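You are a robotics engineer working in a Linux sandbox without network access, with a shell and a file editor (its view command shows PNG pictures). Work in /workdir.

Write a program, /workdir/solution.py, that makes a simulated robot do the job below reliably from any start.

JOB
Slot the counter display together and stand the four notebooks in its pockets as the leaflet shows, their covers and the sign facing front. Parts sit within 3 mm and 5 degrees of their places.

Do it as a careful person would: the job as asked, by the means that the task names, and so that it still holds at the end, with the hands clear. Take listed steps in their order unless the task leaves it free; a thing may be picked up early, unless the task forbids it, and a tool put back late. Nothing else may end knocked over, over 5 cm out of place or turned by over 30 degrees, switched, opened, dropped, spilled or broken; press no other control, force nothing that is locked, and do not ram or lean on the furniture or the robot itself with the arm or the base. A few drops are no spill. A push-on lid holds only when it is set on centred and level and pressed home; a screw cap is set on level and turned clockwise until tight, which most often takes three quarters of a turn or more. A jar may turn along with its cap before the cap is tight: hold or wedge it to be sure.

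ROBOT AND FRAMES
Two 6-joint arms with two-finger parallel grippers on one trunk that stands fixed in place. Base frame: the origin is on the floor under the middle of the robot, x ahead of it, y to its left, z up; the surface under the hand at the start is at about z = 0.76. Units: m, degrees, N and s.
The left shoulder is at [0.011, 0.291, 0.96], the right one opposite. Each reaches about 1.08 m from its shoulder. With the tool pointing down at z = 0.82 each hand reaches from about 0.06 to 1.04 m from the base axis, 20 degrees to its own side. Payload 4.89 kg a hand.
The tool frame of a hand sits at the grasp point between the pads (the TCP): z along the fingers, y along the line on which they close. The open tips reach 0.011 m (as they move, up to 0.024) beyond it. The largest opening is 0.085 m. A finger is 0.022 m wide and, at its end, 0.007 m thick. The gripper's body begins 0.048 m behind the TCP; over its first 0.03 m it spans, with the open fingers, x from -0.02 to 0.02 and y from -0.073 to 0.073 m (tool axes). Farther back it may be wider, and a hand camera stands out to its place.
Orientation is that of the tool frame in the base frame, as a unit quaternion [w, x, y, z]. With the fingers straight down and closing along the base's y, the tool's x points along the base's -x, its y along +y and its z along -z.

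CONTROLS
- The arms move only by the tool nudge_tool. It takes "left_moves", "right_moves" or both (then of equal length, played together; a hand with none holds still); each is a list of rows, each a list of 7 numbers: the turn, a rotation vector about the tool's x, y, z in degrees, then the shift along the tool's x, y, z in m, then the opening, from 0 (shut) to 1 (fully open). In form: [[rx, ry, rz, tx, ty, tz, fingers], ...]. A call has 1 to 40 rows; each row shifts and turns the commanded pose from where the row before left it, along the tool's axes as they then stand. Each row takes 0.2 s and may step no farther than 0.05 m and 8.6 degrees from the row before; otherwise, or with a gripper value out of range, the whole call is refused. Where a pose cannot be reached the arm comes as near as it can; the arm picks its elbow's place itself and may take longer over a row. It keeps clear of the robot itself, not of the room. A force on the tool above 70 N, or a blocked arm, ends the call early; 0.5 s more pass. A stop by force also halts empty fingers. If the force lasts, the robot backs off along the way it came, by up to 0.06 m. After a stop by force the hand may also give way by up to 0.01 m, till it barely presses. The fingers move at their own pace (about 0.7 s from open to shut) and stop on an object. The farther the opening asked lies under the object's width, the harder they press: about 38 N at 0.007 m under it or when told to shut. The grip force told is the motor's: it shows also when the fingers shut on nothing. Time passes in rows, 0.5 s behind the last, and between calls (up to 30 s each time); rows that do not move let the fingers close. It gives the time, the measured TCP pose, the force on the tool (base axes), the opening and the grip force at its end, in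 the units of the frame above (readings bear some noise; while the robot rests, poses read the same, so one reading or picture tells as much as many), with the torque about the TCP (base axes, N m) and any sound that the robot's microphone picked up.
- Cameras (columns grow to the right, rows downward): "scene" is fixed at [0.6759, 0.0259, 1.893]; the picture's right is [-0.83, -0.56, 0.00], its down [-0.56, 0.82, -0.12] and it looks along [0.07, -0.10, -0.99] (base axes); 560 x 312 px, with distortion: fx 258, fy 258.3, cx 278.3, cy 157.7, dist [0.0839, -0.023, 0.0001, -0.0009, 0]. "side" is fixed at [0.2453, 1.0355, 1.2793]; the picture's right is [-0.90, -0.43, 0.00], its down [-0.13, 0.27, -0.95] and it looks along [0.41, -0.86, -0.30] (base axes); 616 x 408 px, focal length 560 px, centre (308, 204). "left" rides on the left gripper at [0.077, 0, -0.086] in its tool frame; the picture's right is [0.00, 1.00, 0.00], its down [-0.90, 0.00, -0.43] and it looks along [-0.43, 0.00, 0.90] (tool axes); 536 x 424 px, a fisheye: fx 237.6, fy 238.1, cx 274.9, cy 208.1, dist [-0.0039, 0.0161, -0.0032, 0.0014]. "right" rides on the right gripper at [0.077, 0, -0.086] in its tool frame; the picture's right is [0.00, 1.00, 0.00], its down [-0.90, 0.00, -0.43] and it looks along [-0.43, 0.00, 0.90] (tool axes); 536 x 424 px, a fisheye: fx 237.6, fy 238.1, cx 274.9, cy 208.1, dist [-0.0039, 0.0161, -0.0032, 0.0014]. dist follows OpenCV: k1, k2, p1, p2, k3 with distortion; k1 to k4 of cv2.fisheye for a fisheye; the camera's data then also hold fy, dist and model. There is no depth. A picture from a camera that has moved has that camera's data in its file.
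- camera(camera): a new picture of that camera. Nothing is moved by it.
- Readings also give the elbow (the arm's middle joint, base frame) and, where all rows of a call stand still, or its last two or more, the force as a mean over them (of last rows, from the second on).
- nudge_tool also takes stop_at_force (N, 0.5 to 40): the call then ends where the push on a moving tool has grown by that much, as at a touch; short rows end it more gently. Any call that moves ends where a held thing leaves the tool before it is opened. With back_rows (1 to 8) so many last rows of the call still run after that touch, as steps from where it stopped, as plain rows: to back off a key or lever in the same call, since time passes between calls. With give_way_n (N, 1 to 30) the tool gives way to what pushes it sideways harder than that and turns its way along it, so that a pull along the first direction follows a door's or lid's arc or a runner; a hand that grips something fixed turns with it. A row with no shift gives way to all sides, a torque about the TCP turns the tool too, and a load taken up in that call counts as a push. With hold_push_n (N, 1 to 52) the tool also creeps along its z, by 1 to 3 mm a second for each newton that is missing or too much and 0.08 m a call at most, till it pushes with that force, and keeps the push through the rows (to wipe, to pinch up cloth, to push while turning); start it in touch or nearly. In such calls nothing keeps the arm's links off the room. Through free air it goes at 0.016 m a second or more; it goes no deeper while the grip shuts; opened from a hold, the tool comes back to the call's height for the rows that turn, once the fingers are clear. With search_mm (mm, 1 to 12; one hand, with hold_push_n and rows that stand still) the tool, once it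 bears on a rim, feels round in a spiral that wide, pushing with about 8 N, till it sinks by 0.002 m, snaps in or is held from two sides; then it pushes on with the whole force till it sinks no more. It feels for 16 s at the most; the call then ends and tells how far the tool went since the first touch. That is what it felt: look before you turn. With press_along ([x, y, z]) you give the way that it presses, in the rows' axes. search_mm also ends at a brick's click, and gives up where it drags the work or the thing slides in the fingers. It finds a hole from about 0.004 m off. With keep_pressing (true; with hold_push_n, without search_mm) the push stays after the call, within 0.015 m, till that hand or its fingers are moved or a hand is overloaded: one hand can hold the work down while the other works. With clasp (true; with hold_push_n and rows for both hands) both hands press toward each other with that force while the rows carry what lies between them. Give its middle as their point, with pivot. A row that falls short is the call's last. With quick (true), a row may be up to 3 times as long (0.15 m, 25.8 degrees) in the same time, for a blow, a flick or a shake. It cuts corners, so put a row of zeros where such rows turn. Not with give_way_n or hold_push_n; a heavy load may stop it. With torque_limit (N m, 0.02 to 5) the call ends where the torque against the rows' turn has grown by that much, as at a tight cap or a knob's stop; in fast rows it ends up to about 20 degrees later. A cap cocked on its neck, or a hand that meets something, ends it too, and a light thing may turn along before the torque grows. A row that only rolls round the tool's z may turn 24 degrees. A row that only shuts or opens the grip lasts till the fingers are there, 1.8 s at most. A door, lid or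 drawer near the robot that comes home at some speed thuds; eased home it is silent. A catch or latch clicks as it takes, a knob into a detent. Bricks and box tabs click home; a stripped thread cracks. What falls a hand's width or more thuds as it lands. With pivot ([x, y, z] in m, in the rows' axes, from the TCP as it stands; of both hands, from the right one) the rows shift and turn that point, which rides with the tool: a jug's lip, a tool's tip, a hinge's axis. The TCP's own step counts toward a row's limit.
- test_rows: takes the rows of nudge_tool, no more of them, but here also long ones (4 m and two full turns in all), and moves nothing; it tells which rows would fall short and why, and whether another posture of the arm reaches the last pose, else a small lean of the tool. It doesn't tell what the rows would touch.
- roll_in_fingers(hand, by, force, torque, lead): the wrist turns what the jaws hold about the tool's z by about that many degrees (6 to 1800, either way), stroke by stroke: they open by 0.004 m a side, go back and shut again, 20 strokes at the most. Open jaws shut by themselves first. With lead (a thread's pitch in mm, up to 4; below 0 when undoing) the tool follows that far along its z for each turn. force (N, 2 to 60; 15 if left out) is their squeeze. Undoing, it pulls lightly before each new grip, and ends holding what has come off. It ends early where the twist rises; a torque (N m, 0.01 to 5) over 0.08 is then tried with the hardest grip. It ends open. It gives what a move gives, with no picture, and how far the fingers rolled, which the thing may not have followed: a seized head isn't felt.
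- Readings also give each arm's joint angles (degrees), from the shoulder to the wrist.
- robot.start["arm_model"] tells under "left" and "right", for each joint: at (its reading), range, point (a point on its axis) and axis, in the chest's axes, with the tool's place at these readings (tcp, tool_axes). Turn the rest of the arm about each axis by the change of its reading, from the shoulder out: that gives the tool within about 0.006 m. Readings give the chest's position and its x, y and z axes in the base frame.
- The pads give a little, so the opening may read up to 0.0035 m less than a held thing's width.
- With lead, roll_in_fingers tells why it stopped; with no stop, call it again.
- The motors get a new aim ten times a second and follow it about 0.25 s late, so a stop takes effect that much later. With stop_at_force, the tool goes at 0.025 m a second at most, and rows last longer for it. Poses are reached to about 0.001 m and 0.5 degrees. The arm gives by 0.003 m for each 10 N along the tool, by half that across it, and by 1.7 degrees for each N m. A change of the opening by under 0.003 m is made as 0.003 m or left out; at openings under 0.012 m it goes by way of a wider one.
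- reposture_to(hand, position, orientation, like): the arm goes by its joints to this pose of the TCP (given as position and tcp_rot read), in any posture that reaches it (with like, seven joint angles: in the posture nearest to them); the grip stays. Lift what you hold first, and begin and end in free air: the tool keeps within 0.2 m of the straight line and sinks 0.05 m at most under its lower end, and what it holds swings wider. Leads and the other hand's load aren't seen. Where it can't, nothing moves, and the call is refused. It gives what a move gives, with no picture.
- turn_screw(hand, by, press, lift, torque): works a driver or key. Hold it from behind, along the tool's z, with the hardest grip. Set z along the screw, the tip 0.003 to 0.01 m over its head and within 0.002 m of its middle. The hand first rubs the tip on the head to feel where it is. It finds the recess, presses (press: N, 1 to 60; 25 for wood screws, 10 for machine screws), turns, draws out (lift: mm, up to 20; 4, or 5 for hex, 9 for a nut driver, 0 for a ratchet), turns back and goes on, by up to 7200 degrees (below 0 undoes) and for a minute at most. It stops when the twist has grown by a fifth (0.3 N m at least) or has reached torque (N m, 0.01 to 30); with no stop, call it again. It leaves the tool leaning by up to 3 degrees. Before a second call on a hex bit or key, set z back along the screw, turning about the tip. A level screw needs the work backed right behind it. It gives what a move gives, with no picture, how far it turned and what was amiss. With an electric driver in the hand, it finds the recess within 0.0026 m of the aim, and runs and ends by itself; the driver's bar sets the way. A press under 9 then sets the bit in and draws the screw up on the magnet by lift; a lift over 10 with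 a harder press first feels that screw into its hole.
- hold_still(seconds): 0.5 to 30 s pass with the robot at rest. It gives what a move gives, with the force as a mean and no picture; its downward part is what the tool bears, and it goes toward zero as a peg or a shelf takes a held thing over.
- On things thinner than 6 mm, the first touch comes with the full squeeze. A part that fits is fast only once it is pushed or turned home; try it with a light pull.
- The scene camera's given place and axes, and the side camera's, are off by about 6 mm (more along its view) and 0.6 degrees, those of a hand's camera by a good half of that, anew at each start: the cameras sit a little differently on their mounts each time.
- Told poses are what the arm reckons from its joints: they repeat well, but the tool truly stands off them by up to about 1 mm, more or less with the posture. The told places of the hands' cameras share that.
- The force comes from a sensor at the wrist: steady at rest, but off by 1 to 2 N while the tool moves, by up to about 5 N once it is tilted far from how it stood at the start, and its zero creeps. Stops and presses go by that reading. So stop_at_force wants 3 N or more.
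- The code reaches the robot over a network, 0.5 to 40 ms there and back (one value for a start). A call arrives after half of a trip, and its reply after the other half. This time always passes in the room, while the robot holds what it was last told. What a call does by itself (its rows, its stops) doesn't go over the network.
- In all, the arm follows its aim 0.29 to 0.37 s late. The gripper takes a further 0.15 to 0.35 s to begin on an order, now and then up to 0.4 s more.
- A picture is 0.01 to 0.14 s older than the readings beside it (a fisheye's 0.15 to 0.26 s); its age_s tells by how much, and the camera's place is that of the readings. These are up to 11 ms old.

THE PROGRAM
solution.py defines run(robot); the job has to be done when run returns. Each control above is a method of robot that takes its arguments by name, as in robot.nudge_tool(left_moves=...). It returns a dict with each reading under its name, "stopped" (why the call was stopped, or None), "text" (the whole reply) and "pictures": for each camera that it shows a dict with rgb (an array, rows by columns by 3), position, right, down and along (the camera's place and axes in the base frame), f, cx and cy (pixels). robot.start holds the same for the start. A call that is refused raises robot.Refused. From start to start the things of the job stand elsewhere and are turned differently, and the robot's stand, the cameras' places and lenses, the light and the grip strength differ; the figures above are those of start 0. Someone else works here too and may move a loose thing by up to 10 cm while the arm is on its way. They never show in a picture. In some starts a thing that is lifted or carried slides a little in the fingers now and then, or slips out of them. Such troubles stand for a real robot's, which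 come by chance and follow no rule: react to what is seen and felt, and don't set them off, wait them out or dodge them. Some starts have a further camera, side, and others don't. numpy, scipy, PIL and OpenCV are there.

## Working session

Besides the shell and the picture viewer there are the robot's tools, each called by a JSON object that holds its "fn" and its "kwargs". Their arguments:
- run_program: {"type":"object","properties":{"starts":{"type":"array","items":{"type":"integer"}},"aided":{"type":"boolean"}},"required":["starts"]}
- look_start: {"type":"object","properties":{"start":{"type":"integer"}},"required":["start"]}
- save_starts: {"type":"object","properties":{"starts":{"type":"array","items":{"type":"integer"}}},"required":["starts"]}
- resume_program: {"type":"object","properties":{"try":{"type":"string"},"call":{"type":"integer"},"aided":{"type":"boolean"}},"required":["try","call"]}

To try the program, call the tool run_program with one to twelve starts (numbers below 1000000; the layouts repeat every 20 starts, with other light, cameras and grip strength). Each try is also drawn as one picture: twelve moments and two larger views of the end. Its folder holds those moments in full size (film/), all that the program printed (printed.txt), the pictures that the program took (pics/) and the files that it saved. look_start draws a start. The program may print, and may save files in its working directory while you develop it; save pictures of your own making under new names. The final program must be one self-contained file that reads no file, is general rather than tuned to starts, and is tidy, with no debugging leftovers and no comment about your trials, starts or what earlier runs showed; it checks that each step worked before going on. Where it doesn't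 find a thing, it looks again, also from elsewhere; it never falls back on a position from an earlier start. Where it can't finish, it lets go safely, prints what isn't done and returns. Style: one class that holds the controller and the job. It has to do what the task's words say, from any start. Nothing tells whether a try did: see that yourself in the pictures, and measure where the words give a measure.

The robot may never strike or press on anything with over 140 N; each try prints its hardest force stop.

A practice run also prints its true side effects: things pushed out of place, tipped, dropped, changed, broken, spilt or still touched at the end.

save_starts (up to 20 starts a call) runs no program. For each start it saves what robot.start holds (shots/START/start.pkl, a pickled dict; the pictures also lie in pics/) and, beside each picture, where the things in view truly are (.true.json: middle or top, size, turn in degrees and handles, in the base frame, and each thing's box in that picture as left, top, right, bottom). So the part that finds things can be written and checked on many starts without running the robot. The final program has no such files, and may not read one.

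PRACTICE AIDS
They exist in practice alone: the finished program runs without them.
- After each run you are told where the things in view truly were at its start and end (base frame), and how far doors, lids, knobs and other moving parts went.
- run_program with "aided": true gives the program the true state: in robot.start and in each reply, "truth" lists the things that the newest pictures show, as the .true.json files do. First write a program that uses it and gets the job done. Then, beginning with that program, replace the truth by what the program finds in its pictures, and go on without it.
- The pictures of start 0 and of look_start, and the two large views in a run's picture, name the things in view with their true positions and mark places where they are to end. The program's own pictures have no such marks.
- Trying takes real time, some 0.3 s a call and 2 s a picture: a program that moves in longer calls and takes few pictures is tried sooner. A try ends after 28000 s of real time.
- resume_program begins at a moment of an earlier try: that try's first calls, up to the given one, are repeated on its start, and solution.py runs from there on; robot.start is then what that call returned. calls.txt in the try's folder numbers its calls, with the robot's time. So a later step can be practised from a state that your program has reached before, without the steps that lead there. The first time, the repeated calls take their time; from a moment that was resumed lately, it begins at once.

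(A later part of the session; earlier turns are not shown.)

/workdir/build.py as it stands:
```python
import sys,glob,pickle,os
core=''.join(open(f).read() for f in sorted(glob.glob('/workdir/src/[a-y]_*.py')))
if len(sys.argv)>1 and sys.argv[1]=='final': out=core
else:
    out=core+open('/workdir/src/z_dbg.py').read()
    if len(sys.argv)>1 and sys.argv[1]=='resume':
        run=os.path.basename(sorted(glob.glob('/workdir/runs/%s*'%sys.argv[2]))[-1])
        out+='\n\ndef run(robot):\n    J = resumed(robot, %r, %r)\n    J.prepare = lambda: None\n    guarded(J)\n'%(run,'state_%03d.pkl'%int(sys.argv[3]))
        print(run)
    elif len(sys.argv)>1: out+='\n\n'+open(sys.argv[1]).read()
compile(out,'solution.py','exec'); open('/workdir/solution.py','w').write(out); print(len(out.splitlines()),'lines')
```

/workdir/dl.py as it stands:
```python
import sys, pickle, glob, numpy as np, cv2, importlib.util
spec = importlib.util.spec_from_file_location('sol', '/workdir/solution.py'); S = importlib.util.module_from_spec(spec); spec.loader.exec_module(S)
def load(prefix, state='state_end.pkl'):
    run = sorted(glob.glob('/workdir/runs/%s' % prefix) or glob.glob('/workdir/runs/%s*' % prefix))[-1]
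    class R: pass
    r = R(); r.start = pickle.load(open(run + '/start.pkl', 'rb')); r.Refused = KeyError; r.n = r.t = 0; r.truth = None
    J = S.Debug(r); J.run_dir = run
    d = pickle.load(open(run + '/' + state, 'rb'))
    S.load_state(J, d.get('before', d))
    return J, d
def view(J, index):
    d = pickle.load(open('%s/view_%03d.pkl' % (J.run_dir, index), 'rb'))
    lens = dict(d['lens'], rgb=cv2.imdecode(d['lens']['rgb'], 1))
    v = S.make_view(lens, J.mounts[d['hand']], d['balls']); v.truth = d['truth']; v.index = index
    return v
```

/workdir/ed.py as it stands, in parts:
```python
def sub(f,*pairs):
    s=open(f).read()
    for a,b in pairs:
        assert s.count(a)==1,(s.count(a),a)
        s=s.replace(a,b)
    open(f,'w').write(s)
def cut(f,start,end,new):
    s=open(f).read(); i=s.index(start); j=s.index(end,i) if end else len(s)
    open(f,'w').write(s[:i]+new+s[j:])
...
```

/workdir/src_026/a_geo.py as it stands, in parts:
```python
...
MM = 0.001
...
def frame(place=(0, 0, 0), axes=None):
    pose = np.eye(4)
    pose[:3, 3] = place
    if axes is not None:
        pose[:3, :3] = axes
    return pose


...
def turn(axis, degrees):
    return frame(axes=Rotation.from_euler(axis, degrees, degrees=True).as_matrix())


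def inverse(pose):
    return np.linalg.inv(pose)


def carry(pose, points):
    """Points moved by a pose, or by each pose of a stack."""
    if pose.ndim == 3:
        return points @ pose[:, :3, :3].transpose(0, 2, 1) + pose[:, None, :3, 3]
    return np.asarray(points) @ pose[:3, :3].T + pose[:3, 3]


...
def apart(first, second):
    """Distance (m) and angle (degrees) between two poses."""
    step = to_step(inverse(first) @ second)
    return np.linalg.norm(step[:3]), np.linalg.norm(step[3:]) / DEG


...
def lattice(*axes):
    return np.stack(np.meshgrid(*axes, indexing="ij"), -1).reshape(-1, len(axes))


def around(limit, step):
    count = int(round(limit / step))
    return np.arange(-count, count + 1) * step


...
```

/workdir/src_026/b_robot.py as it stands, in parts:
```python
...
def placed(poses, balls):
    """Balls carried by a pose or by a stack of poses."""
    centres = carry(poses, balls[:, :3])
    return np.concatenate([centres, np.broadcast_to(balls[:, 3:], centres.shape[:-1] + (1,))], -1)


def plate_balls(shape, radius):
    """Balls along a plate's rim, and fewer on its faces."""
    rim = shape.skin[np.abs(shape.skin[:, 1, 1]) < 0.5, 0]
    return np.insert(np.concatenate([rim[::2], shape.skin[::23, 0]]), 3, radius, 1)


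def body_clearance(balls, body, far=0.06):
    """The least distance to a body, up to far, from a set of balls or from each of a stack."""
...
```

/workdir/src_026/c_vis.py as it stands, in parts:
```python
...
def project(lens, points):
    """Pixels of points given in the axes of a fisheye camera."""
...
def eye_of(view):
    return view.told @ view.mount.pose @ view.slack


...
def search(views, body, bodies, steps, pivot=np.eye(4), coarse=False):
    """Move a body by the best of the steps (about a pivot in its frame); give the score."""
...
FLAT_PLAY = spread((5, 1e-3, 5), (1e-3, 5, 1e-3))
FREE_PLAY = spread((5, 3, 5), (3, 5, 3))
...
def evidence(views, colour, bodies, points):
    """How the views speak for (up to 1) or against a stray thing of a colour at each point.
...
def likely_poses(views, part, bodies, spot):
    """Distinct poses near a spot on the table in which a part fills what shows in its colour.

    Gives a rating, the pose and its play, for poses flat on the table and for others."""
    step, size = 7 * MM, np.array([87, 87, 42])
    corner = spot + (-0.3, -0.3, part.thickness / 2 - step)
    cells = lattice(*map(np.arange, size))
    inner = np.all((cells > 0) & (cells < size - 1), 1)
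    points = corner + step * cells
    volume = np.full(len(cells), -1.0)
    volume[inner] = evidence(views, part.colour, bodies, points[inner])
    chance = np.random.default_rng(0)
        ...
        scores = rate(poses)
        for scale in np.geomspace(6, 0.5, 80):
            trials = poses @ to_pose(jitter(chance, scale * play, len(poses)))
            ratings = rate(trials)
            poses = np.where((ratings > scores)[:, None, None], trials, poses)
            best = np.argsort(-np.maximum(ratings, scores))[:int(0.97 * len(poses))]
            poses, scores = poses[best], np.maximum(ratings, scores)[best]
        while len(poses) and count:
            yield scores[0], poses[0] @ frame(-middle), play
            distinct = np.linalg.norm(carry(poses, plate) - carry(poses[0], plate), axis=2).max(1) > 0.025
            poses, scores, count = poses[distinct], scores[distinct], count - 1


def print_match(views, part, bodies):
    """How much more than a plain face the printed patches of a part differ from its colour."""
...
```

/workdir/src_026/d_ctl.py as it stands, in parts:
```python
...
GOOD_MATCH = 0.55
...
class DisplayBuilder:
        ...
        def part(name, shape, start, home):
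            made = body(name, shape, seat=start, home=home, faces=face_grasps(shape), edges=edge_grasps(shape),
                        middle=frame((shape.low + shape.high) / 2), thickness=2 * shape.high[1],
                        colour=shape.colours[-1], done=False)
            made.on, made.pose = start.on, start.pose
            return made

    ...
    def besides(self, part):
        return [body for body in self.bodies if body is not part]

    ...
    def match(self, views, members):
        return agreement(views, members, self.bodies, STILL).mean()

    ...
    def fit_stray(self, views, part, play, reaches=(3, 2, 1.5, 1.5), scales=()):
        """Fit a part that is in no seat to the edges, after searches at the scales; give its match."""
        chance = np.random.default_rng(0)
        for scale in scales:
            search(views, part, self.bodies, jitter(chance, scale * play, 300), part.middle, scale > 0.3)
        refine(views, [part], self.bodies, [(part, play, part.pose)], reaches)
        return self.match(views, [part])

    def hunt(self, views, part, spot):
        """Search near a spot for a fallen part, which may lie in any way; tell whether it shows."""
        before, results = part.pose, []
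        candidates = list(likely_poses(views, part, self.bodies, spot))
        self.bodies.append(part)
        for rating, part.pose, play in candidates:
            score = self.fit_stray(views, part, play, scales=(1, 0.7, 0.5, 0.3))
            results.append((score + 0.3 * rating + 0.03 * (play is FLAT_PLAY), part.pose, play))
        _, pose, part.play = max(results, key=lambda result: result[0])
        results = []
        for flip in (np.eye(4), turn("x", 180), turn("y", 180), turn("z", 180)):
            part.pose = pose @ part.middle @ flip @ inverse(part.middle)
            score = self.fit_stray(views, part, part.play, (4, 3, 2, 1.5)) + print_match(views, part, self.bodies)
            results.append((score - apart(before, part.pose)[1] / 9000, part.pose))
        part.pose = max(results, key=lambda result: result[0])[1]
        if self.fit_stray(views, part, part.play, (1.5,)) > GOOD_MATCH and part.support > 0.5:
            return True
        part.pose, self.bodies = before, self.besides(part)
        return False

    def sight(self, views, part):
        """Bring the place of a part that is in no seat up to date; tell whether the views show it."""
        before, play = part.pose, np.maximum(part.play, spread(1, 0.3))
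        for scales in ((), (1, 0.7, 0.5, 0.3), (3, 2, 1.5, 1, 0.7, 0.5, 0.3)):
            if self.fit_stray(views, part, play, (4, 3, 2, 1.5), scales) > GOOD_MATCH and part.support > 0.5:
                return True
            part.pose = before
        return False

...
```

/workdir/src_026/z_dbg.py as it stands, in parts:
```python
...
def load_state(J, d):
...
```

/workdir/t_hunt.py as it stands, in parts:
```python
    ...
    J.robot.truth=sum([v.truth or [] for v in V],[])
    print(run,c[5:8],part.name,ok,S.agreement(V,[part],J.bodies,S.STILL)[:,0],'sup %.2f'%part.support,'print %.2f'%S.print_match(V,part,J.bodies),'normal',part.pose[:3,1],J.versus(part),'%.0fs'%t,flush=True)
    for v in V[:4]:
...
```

```bash
cd /workdir && cat ed.py && cat > /tmp/e1.py <<'E'
from ed import *
cut(D,"    def hunt(self, views, part, spot):","    def sight(self",'''    def likelihood(self, views, part):
        """How well a fallen part matches the views, covers what has its colour, and rests on something."""
        others, skin = self.besides(part), part.shape.skin[::1 + len(part.shape.skin) // 200, 0]
        balls = placed(part.pose, plate_balls(part.shape, 0))
        rest = min([balls[:, 2].min() - self.table] + [body_clearance(balls, body) for body in others])
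        return (self.match(views, [part]) - 15 * max(0, abs(rest) - 3 * MM)
                + 0.3 * evidence(views, part.colour, others, carry(part.pose, skin)).mean())

    def rockings(self, views, part, pose, axis):
        """The poses that match best when a plate is rocked about one of its axes and moved across it."""
        steps, results = np.zeros((221, 6)), []
        steps[:, [1, 2 if axis == "x" else 0]] = lattice(around(0.032, 0.004), around(0.024, 0.004))
        for angle in around(72, 6):
            part.pose = pose @ part.middle @ turn(axis, angle) @ inverse(part.middle)
            results.append((search(views, part, self.bodies, steps, part.middle, coarse=True), part.pose))
        return [pose for _, pose in sorted(results, key=lambda result: -result[0])[:3]]

    def hunt(self, views, part, spot):
        """Search near a spot for a fallen part, which may lie in any way; tell whether it shows."""
        before, results = part.pose, []
        candidates = list(likely_poses(views, part, self.bodies, spot))
        self.bodies.append(part)

        def consider(pose, play, scales):
            part.pose = pose
            self.fit_stray(views, part, play, scales=scales)
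            score = self.likelihood(views, part) + 0.03 * (play is FLAT_PLAY)
            results.append(Record(score=score, pose=part.pose, play=play))
            results.sort(key=lambda result: -result.score)

        for pose, play in candidates:
            consider(pose, play, (1, 0.7, 0.5, 0.3))
        for seat in (part.seat, part.home):
            consider(seat.on.pose @ seat.pose, FREE_PLAY, (0.5, 0.3))
        leaning = [result.pose for result in results if result.play is FREE_PLAY]
        for axis in "xz" if results[0].score < 1 else "":
            for pose in self.rockings(views, part, leaning[0], axis):
                consider(pose, FREE_PLAY, (0.5, 0.3))
        best, flipped = results[0], []
        for flip in (np.eye(4), turn("x", 180), turn("y", 180), turn("z", 180)):
            part.pose = best.pose @ part.middle @ flip @ inverse(part.middle)
            score = self.fit_stray(views, part, best.play, (4, 3, 2, 1.5)) + print_match(views, part, self.bodies)
            flipped.append((score - apart(before, part.pose)[1] / 9000, part.pose))
        part.pose, part.play = max(flipped, key=lambda result: result[0])[1], best.play
        if self.fit_stray(views, part, part.play, (1.5,)) > GOOD_MATCH and part.support > 0.5:
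            return True
        part.pose, self.bodies = before, self.besides(part)
        return False

''')
sub(C,("            yield scores[0], poses[0] @ frame(-middle), play","            yield poses[0] @ frame(-middle), play"),
 ("    Gives a rating, the pose and its play, for poses flat on the table and for others.","    Gives the pose and its play, for poses flat on the table and for others."))
E
PYTHONPATH=. python3 /tmp/e1.py && python3 build.py && sed -i "s/'print %.2f'%S.print_match(V,part,J.bodies),/'print %.2f'%S.print_match(V,part,J.bodies),'lik %.2f'%J.likelihood(V,part),/" t_hunt.py && export OMP_NUM_THREADS=1 OPENBLAS_NUM_THREADS=1 && (timeout 570 python3 t_hunt.py 021 022 024_start3 024_start19 027 > /tmp/h0.txt 2>&1 & timeout 570 python3 t_hunt.py 023 024_start13 024_start11:30 024_start11:33 024_start11:36 024_start11:39 024_start11:42 > /tmp/h1.txt 2>&1; wait); cat /tmp/h0.txt /tmp/h1.txt
```

```text
def sub(f,*pairs):
    s=open(f).read()
    for a,b in pairs:
        assert s.count(a)==1,(s.count(a),a)
        s=s.replace(a,b)
    open(f,'w').write(s)
def cut(f,start,end,new):
    s=open(f).read(); i=s.index(start); j=s.index(end,i) if end else len(s)
    open(f,'w').write(s[:i]+new+s[j:])
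A,B,C,D,E,Z=['/workdir/src/'+n for n in ('a_geo.py','b_robot.py','c_vis.py','d_ctl.py','e_job.py','z_dbg.py')]
2453 lines
021_start14 012 green notebook True [0.85 0.71] sup 0.77 print 0.95 lik 0.96 normal [ 0. -0.  1.] vs truth [ 0.36 -0.94 -2.11] yaw -0.2 tilt 90 10s
021_start14 015 purple notebook True [0.92 0.74] sup 0.75 print 0.47 lik 1.05 normal [-0.    0.01 -1.  ] vs truth [-0.65 -0.57 -0.57] yaw -0.1 tilt 90 8s
021_start14 018 left cheek True [0.97 0.6 ] sup 0.65 print 0.00 lik 1.02 normal [ 0.  0. -1.] vs truth [ 0.27 -0.93 -1.61] yaw -35.1 tilt 90 8s
021_start14 021 low panel True [0.99 0.77] sup 0.91 print 0.00 lik 1.15 normal [-0. -0.  1.] vs truth [ 0.18 -0.3  -1.6 ] yaw -0.3 tilt 90 9s
021_start14 024 medium panel True [1.   0.71] sup 0.66 print 0.00 lik 1.14 normal [-0.  0. -1.] vs truth [ 1.4  -0.25 -3.61] yaw 0.6 tilt 90 9s
021_start9 012 green notebook True [0.8  0.72] sup 0.80 print 1.02 lik 0.91 normal [0. 0. 1.] vs truth [ 0.22 -0.04 -1.95] yaw 0.5 tilt 90 10s
021_start9 015 purple notebook True [0.92 0.77] sup 0.83 print 0.45 lik 1.08 normal [-0. -0. -1.] vs truth [-0.6  -0.55 -1.95] yaw 0.0 tilt 90 9s
021_start9 018 left cheek True [0.97 0.62] sup 0.74 print 0.00 lik 1.05 normal [ 0. -0.  1.] vs truth [ 0.32 -0.14 -1.47] yaw -4.4 tilt 90 8s
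021_start9 021 low panel True [0.99 0.71] sup 0.85 print 0.00 lik 1.14 normal [-0. -0.  1.] vs truth [-0.08 -0.   -1.46] yaw 0.4 tilt 90 10s
021_start9 024 medium panel True [1.   0.74] sup 0.73 print 0.00 lik 1.15 normal [-0.  0. -1.] vs truth [ 1.48 -0.22 -3.47] yaw -0.1 tilt 89 9s
022_start9 015 green notebook True [0.8 0.7] sup 0.72 print 1.10 lik 0.89 normal [-0.  0.  1.] vs truth [-0.67 -0.03 -2.01] yaw 0.1 tilt 90 10s
022_start9 028 left cheek True [0.97 0.6 ] sup 0.76 print 0.00 lik 1.03 normal [0. 0. 1.] vs truth [ 0.52 -0.6  -1.51] yaw -13.3 tilt 90 9s
022_start9 033 left cheek True [0.98 0.59] sup 0.71 print 0.00 lik 1.03 normal [-0.  0.  1.] vs truth [ 0.46 -0.07 -1.51] yaw -13.2 tilt 90 9s
022_start9 039 medium panel True [1.   0.77] sup 0.86 print 0.00 lik 1.17 normal [-0. -0. -1.] vs truth [ 0.24  0.1  -1.5 ] yaw -0.1 tilt 90 10s
022_start9 043 medium panel True [1.   0.74] sup 0.82 print 0.00 lik 1.16 normal [ 0. -0. -1.] vs truth [ 0.02 -0.03 -1.5 ] yaw -0.2 tilt 90 10s
024_start19 022 middle cheek True [0.94 0.6 ] sup 0.65 print 0.00 lik 1.01 normal [-0.25 -0.01 -0.97] vs truth [0.49 0.45 0.61] yaw 11.0 tilt 103 9s
024_start3 040 medium panel True [0.99 0.76] sup 0.70 print 0.00 lik 1.12 normal [ 0.87  0.01 -0.49] vs truth [-0.86 -0.26  0.01] yaw 0.3 tilt 31 10s
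024_start3 044 medium panel True [1.   0.82] sup 0.90 print 0.00 lik 1.10 normal [ 0.87 -0.01 -0.49] vs truth [-0.54 -0.17  0.24] yaw -0.4 tilt 31 12s
024_start3 048 medium panel True [0.99 0.79] sup 0.77 print 0.00 lik 1.12 normal [ 0.86  0.   -0.5 ] vs truth [-0.04 -0.03 -0.21] yaw 0.1 tilt 31 9s
024_start3 052 medium panel True [1.   0.83] sup 0.88 print 0.00 lik 1.10 normal [ 0.88 -0.01 -0.48] vs truth [ 0.   -0.1  -0.89] yaw -0.3 tilt 30 11s
024_start3 057 medium panel True [1.   0.78] sup 0.81 print 0.00 lik 1.14 normal [ 0.81 -0.   -0.59] vs truth [-1.24  0.04 -0.45] yaw -0.0 tilt 38 9s
027_start9 016 left cheek True [0.94 0.7 ] sup 0.79 print 0.00 lik 1.05 normal [-0.2  -0.07  0.98] vs truth [-0.15  0.21  0.49] yaw -33.1 tilt 79 9s
027_start9 021 left cheek True [0.95 0.62] sup 0.72 print 0.00 lik 1.01 normal [-0.  0.  1.] vs truth [-0.58 -0.35 -1.54] yaw -2.3 tilt 90 9s
027_start9 033 medium panel True [1.   0.76] sup 0.89 print 0.00 lik 1.17 normal [-0.  0. -1.] vs truth [ 0.44  0.15 -1.54] yaw 0.3 tilt 90 10s
027_start9 043 tall panel True [1.   0.69] sup 0.82 print 0.00 lik 1.13 normal [0. 0. 1.] vs truth [-0.34 -0.44 -1.55] yaw -0.2 tilt 90 10s
027_start9 055 sign True [1.   0.81] sup 0.85 print 0.00 lik 1.19 normal [0. 0. 1.] vs truth [ 0.36 -0.43 -1.52] yaw 0.3 tilt 90 10s
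027_start9 056 sign True [1.  0.8] sup 0.87 print 0.00 lik 1.20 normal [ 0. -0.  1.] vs truth [ 0.22 -0.8  -1.54] yaw 0.0 tilt 90 10s
027_start9 057 sign True [1.   0.81] sup 0.86 print 0.00 lik 1.20 normal [ 0. -0.  1.] vs truth [-0.3  -0.11 -1.52] yaw -0.1 tilt 90 10s
023_start9 016 left cheek True [0.98 0.6 ] sup 0.76 print 0.00 lik 1.04 normal [0. 0. 1.] vs truth [-0.11  0.18 -1.34] yaw -14.6 tilt 90 10s
023_start9 020 left cheek True [0.97 0.62] sup 0.77 print 0.00 lik 1.04 normal [-0. -0.  1.] vs truth [ 0.05 -0.02 -1.35] yaw -8.7 tilt 90 9s
023_start9 024 left cheek True [0.97 0.6 ] sup 0.69 print 0.00 lik 1.04 normal [-0. -0.  1.] vs truth [ 0.32 -0.76 -1.35] yaw -6.2 tilt 90 9s
023_start9 029 medium panel True [1.   0.76] sup 0.88 print 0.00 lik 1.17 normal [ 0. -0. -1.] vs truth [ 0.68  0.02 -1.33] yaw 0.5 tilt 90 10s
023_start9 040 tall panel True [1.   0.72] sup 0.85 print 0.00 lik 1.15 normal [0. 0. 1.] vs truth [-0.06 -0.38 -1.33] yaw -0.1 tilt 90 10s
023_start9 042 tall panel True [1.   0.72] sup 0.83 print 0.00 lik 1.15 normal [0. 0. 1.] vs truth [ 0.44  0.18 -1.34] yaw -0.1 tilt 90 10s
023_start9 044 tall panel True [1.   0.72] sup 0.82 print 0.00 lik 1.14 normal [-0.  0.  1.] vs truth [-0.43 -0.21 -1.34] yaw -0.1 tilt 90 10s
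023_start9 048 sign True [0.99 0.82] sup 0.88 print 0.00 lik 1.19 normal [0.02 0.   1.  ] vs truth [ 0.5  -0.18 -1.13] yaw 0.5 tilt 89 10s
023_start9 051 sign True [1.  0.8] sup 0.91 print 0.00 lik 1.18 normal [0.02 0.01 1.  ] vs truth [ 0.52 -0.42 -1.28] yaw 0.4 tilt 89 11s
023_start9 054 sign True [1.  0.8] sup 0.90 print 0.00 lik 1.18 normal [0.02 0.01 1.  ] vs truth [ 0.54 -0.48 -1.27] yaw 0.4 tilt 89 10s
024_start11 030 right cheek True [0.89 0.63] sup 0.68 print 0.00 lik 0.97 normal [ 0.   -0.02 -1.  ] vs truth [ 1.26  0.35 -0.42] yaw -13.8 tilt 90 12s
024_start11 033 right cheek True [0.94 0.63] sup 0.76 print 0.00 lik 1.01 normal [-0.01 -0.02 -1.  ] vs truth [ 0.18 -0.8   0.59] yaw -13.8 tilt 90 11s
024_start11 036 right cheek True [0.95 0.72] sup 0.82 print 0.00 lik 1.05 normal [ 0.01 -0.02 -1.  ] vs truth [ 0.84  0.64 -0.27] yaw -13.2 tilt 90 9s
024_start11 039 right cheek True [0.96 0.77] sup 0.88 print 0.00 lik 1.07 normal [ 0.    0.02 -1.  ] vs truth [ 0.44 -0.47 -0.14] yaw -13.2 tilt 90 11s
024_start11 042 right cheek True [0.95 0.72] sup 0.80 print 0.00 lik 1.07 normal [-0.   -0.02 -1.  ] vs truth [ 0.89 -0.03  0.09] yaw -13.8 tilt 90 9s
024_start13 066 red notebook True [0.74 0.67] sup 0.78 print 0.10 lik 0.78 normal [1.   0.01 0.01] vs truth [-1.83  0.56  1.16] yaw 37.7 tilt 90 11s
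024_start13 070 red notebook True [0.93 0.81] sup 0.60 print 0.16 lik 1.11 normal [ 0.  0. -1.] vs truth [-1.41 -2.73 -2.28] yaw -0.2 tilt 90 9s
024_start13 074 red notebook True [0.93 0.82] sup 0.60 print 0.20 lik 1.12 normal [-0. -0. -1.] vs truth [-0.74 -2.34 -2.28] yaw -0.3 tilt 90 9s
024_start13 078 red notebook True [0.93 0.82] sup 0.52 print 0.15 lik 1.11 normal [ 0. -0. -1.] vs truth [-1.45 -2.03 -2.28] yaw 0.5 tilt 90 8s
024_start13 082 red notebook True [0.93 0.81] sup 0.66 print 0.15 lik 1.11 normal [-0. -0. -1.] vs truth [-1.26 -1.69 -2.29] yaw 0.2 tilt 90 8s
```

```bash
cd /workdir && python3 t_hunt.py 024_start13:66 024_start13:70 024_start13:78 021_start14:12 021_start14:15 2>&1 | cut -c1-150
```

```text
021_start14 012 green notebook True [0.85 0.71] sup 0.77 print 0.95 lik 0.96 normal [ 0. -0.  1.] vs truth [ 0.36 -0.94 -2.11] yaw -0.2 tilt 90 8s
021_start14 015 purple notebook True [0.92 0.74] sup 0.75 print 0.47 lik 1.05 normal [-0.    0.01 -1.  ] vs truth [-0.65 -0.57 -0.57] yaw -0.1 tilt 90
024_start13 066 red notebook True [0.74 0.67] sup 0.78 print 0.10 lik 0.78 normal [1.   0.01 0.01] vs truth [-1.83  0.56  1.16] yaw 37.7 tilt 90 10s
024_start13 070 red notebook True [0.93 0.81] sup 0.60 print 0.16 lik 1.11 normal [ 0.  0. -1.] vs truth [-1.41 -2.73 -2.28] yaw -0.2 tilt 90 8s
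024_start13 078 red notebook True [0.93 0.82] sup 0.52 print 0.15 lik 1.11 normal [ 0. -0. -1.] vs truth [-1.45 -2.03 -2.28] yaw 0.5 tilt 90 8s
```

View /workdir/v/faces.png

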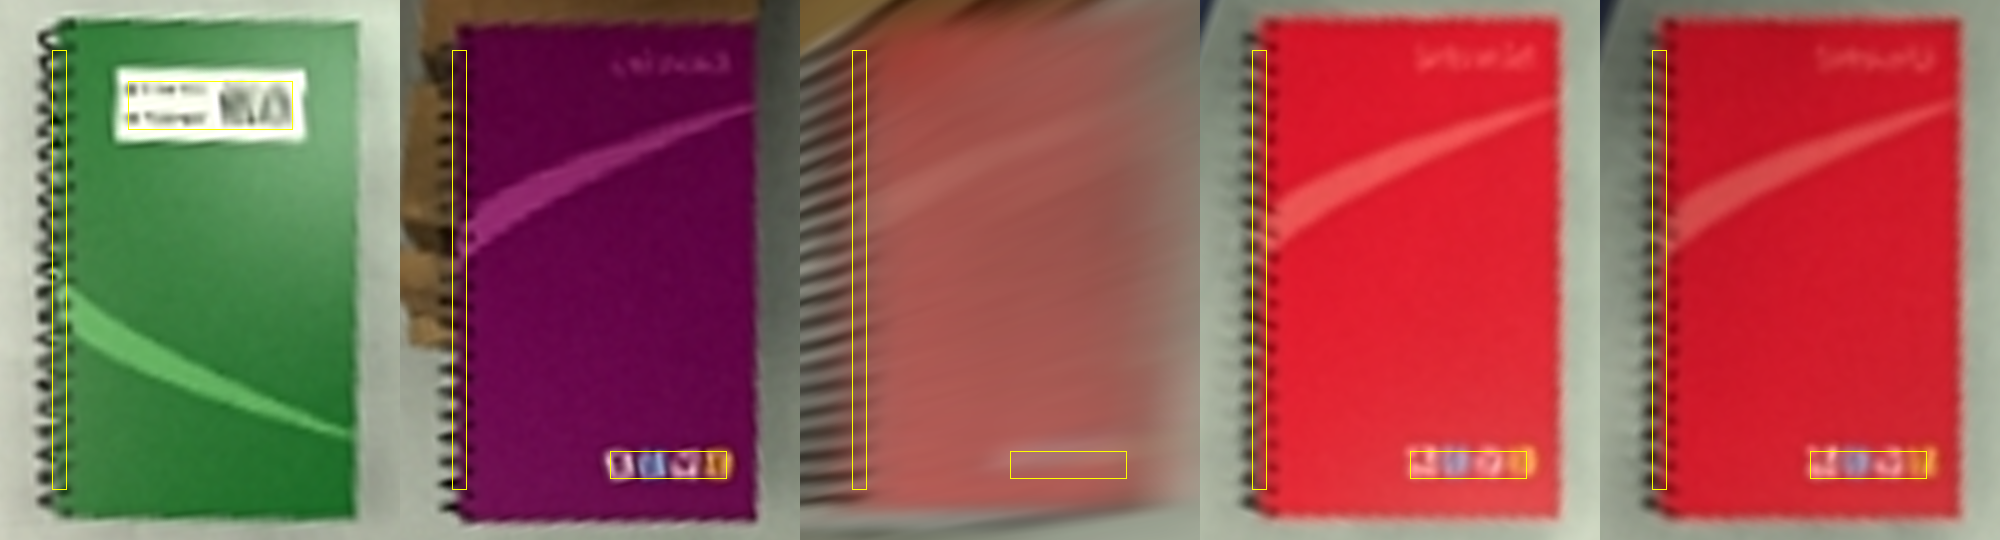

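```bash
cd /workdir && cat > /tmp/f.py <<'E'
from dl import *
faces=[]
for f in sorted(glob.glob('runs/024_start1/case_*_hold.pkl')):
    d=pickle.load(open(f,'rb')); J,_=load('024_start1',f.split('/')[-1]); S.load_state(J,d['after'])
    part=J.held[d['hand']].part
    if 'notebook' not in part.name: continue
    v=view(J,d['views'][1]); side=np.sign((S.eye_of(v)[:3,3]-part.pose[:3,3])@part.pose[:3,1]); k=part.shape.high[2]/500
    xs=np.arange(-200,200)*k; zs=np.arange(520,-20,-1)*k
    P=np.stack(np.broadcast_arrays(xs[None],side*part.shape.high[1],zs[:,None]),-1)
    uv=S.project(v.lens,S.carry(S.inverse(S.eye_of(v))@part.pose,P)).astype(np.float32)
    im=cv2.remap(v.lens['rgb'][...,::-1].copy(),uv[...,0],uv[...,1],cv2.INTER_CUBIC)
    for p in part.shape.prints:
        if p[0,1]*side>0: cv2.rectangle(im,(int(200+p[0,0]/k),int(520-p[0,2]/k)),(int(200+p[-1,0]/k),int(520-p[-1,2]/k)),(0,255,255))
    print(f,part.name,side); faces.append(im)
cv2.imwrite('v/faces.png',cv2.resize(np.hstack(faces[::2][:4]),None,fx=.7,fy=.7))
E
PYTHONPATH=. python3 /tmp/f.py
```

```text
Traceback (most recent call last):
  File "/tmp/f.py", line 1, in <module>
    from dl import *
  File "/workdir/dl.py", line 1, in <module>
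    import sys, pickle, glob, numpy as np, cv2, importlib.util
ModuleNotFoundError: No module named 'cv2'
```

View /workdir/v/faces.png

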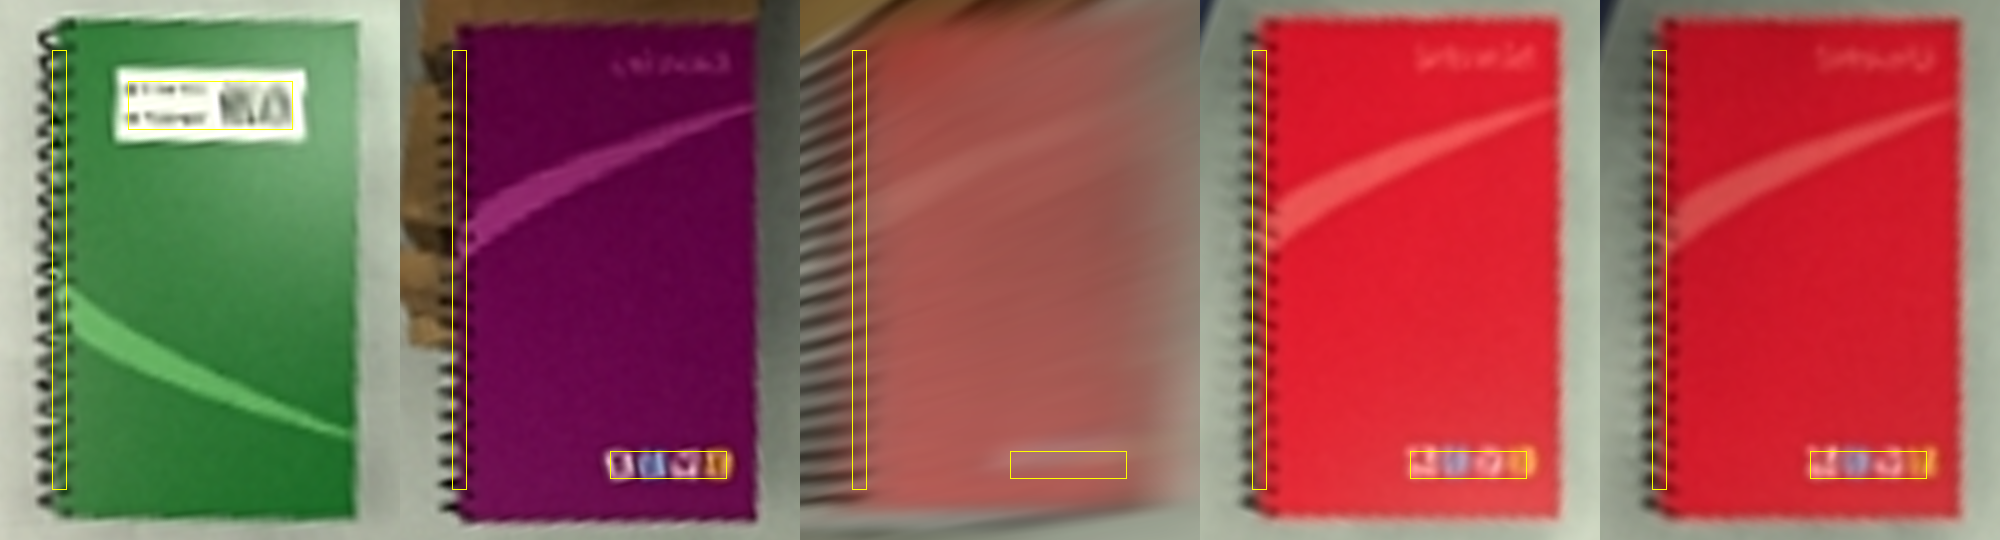

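```bash
cd /workdir && echo "PYTHONPATH=$PYTHONPATH" && cp /tmp/f.py t_faces.py && python3 t_faces.py
```

```text
runs/024_start1/case_056_hold.pkl green notebook -1.0
runs/024_start1/case_057_hold.pkl green notebook -1.0
runs/024_start1/case_061_hold.pkl red notebook -1.0
runs/024_start1/case_062_hold.pkl red notebook -1.0
runs/024_start1/case_066_hold.pkl purple notebook -1.0
runs/024_start1/case_067_hold.pkl purple notebook -1.0
runs/024_start1/case_071_hold.pkl orange notebook -1.0
runs/024_start1/case_072_hold.pkl orange notebook -1.0
```

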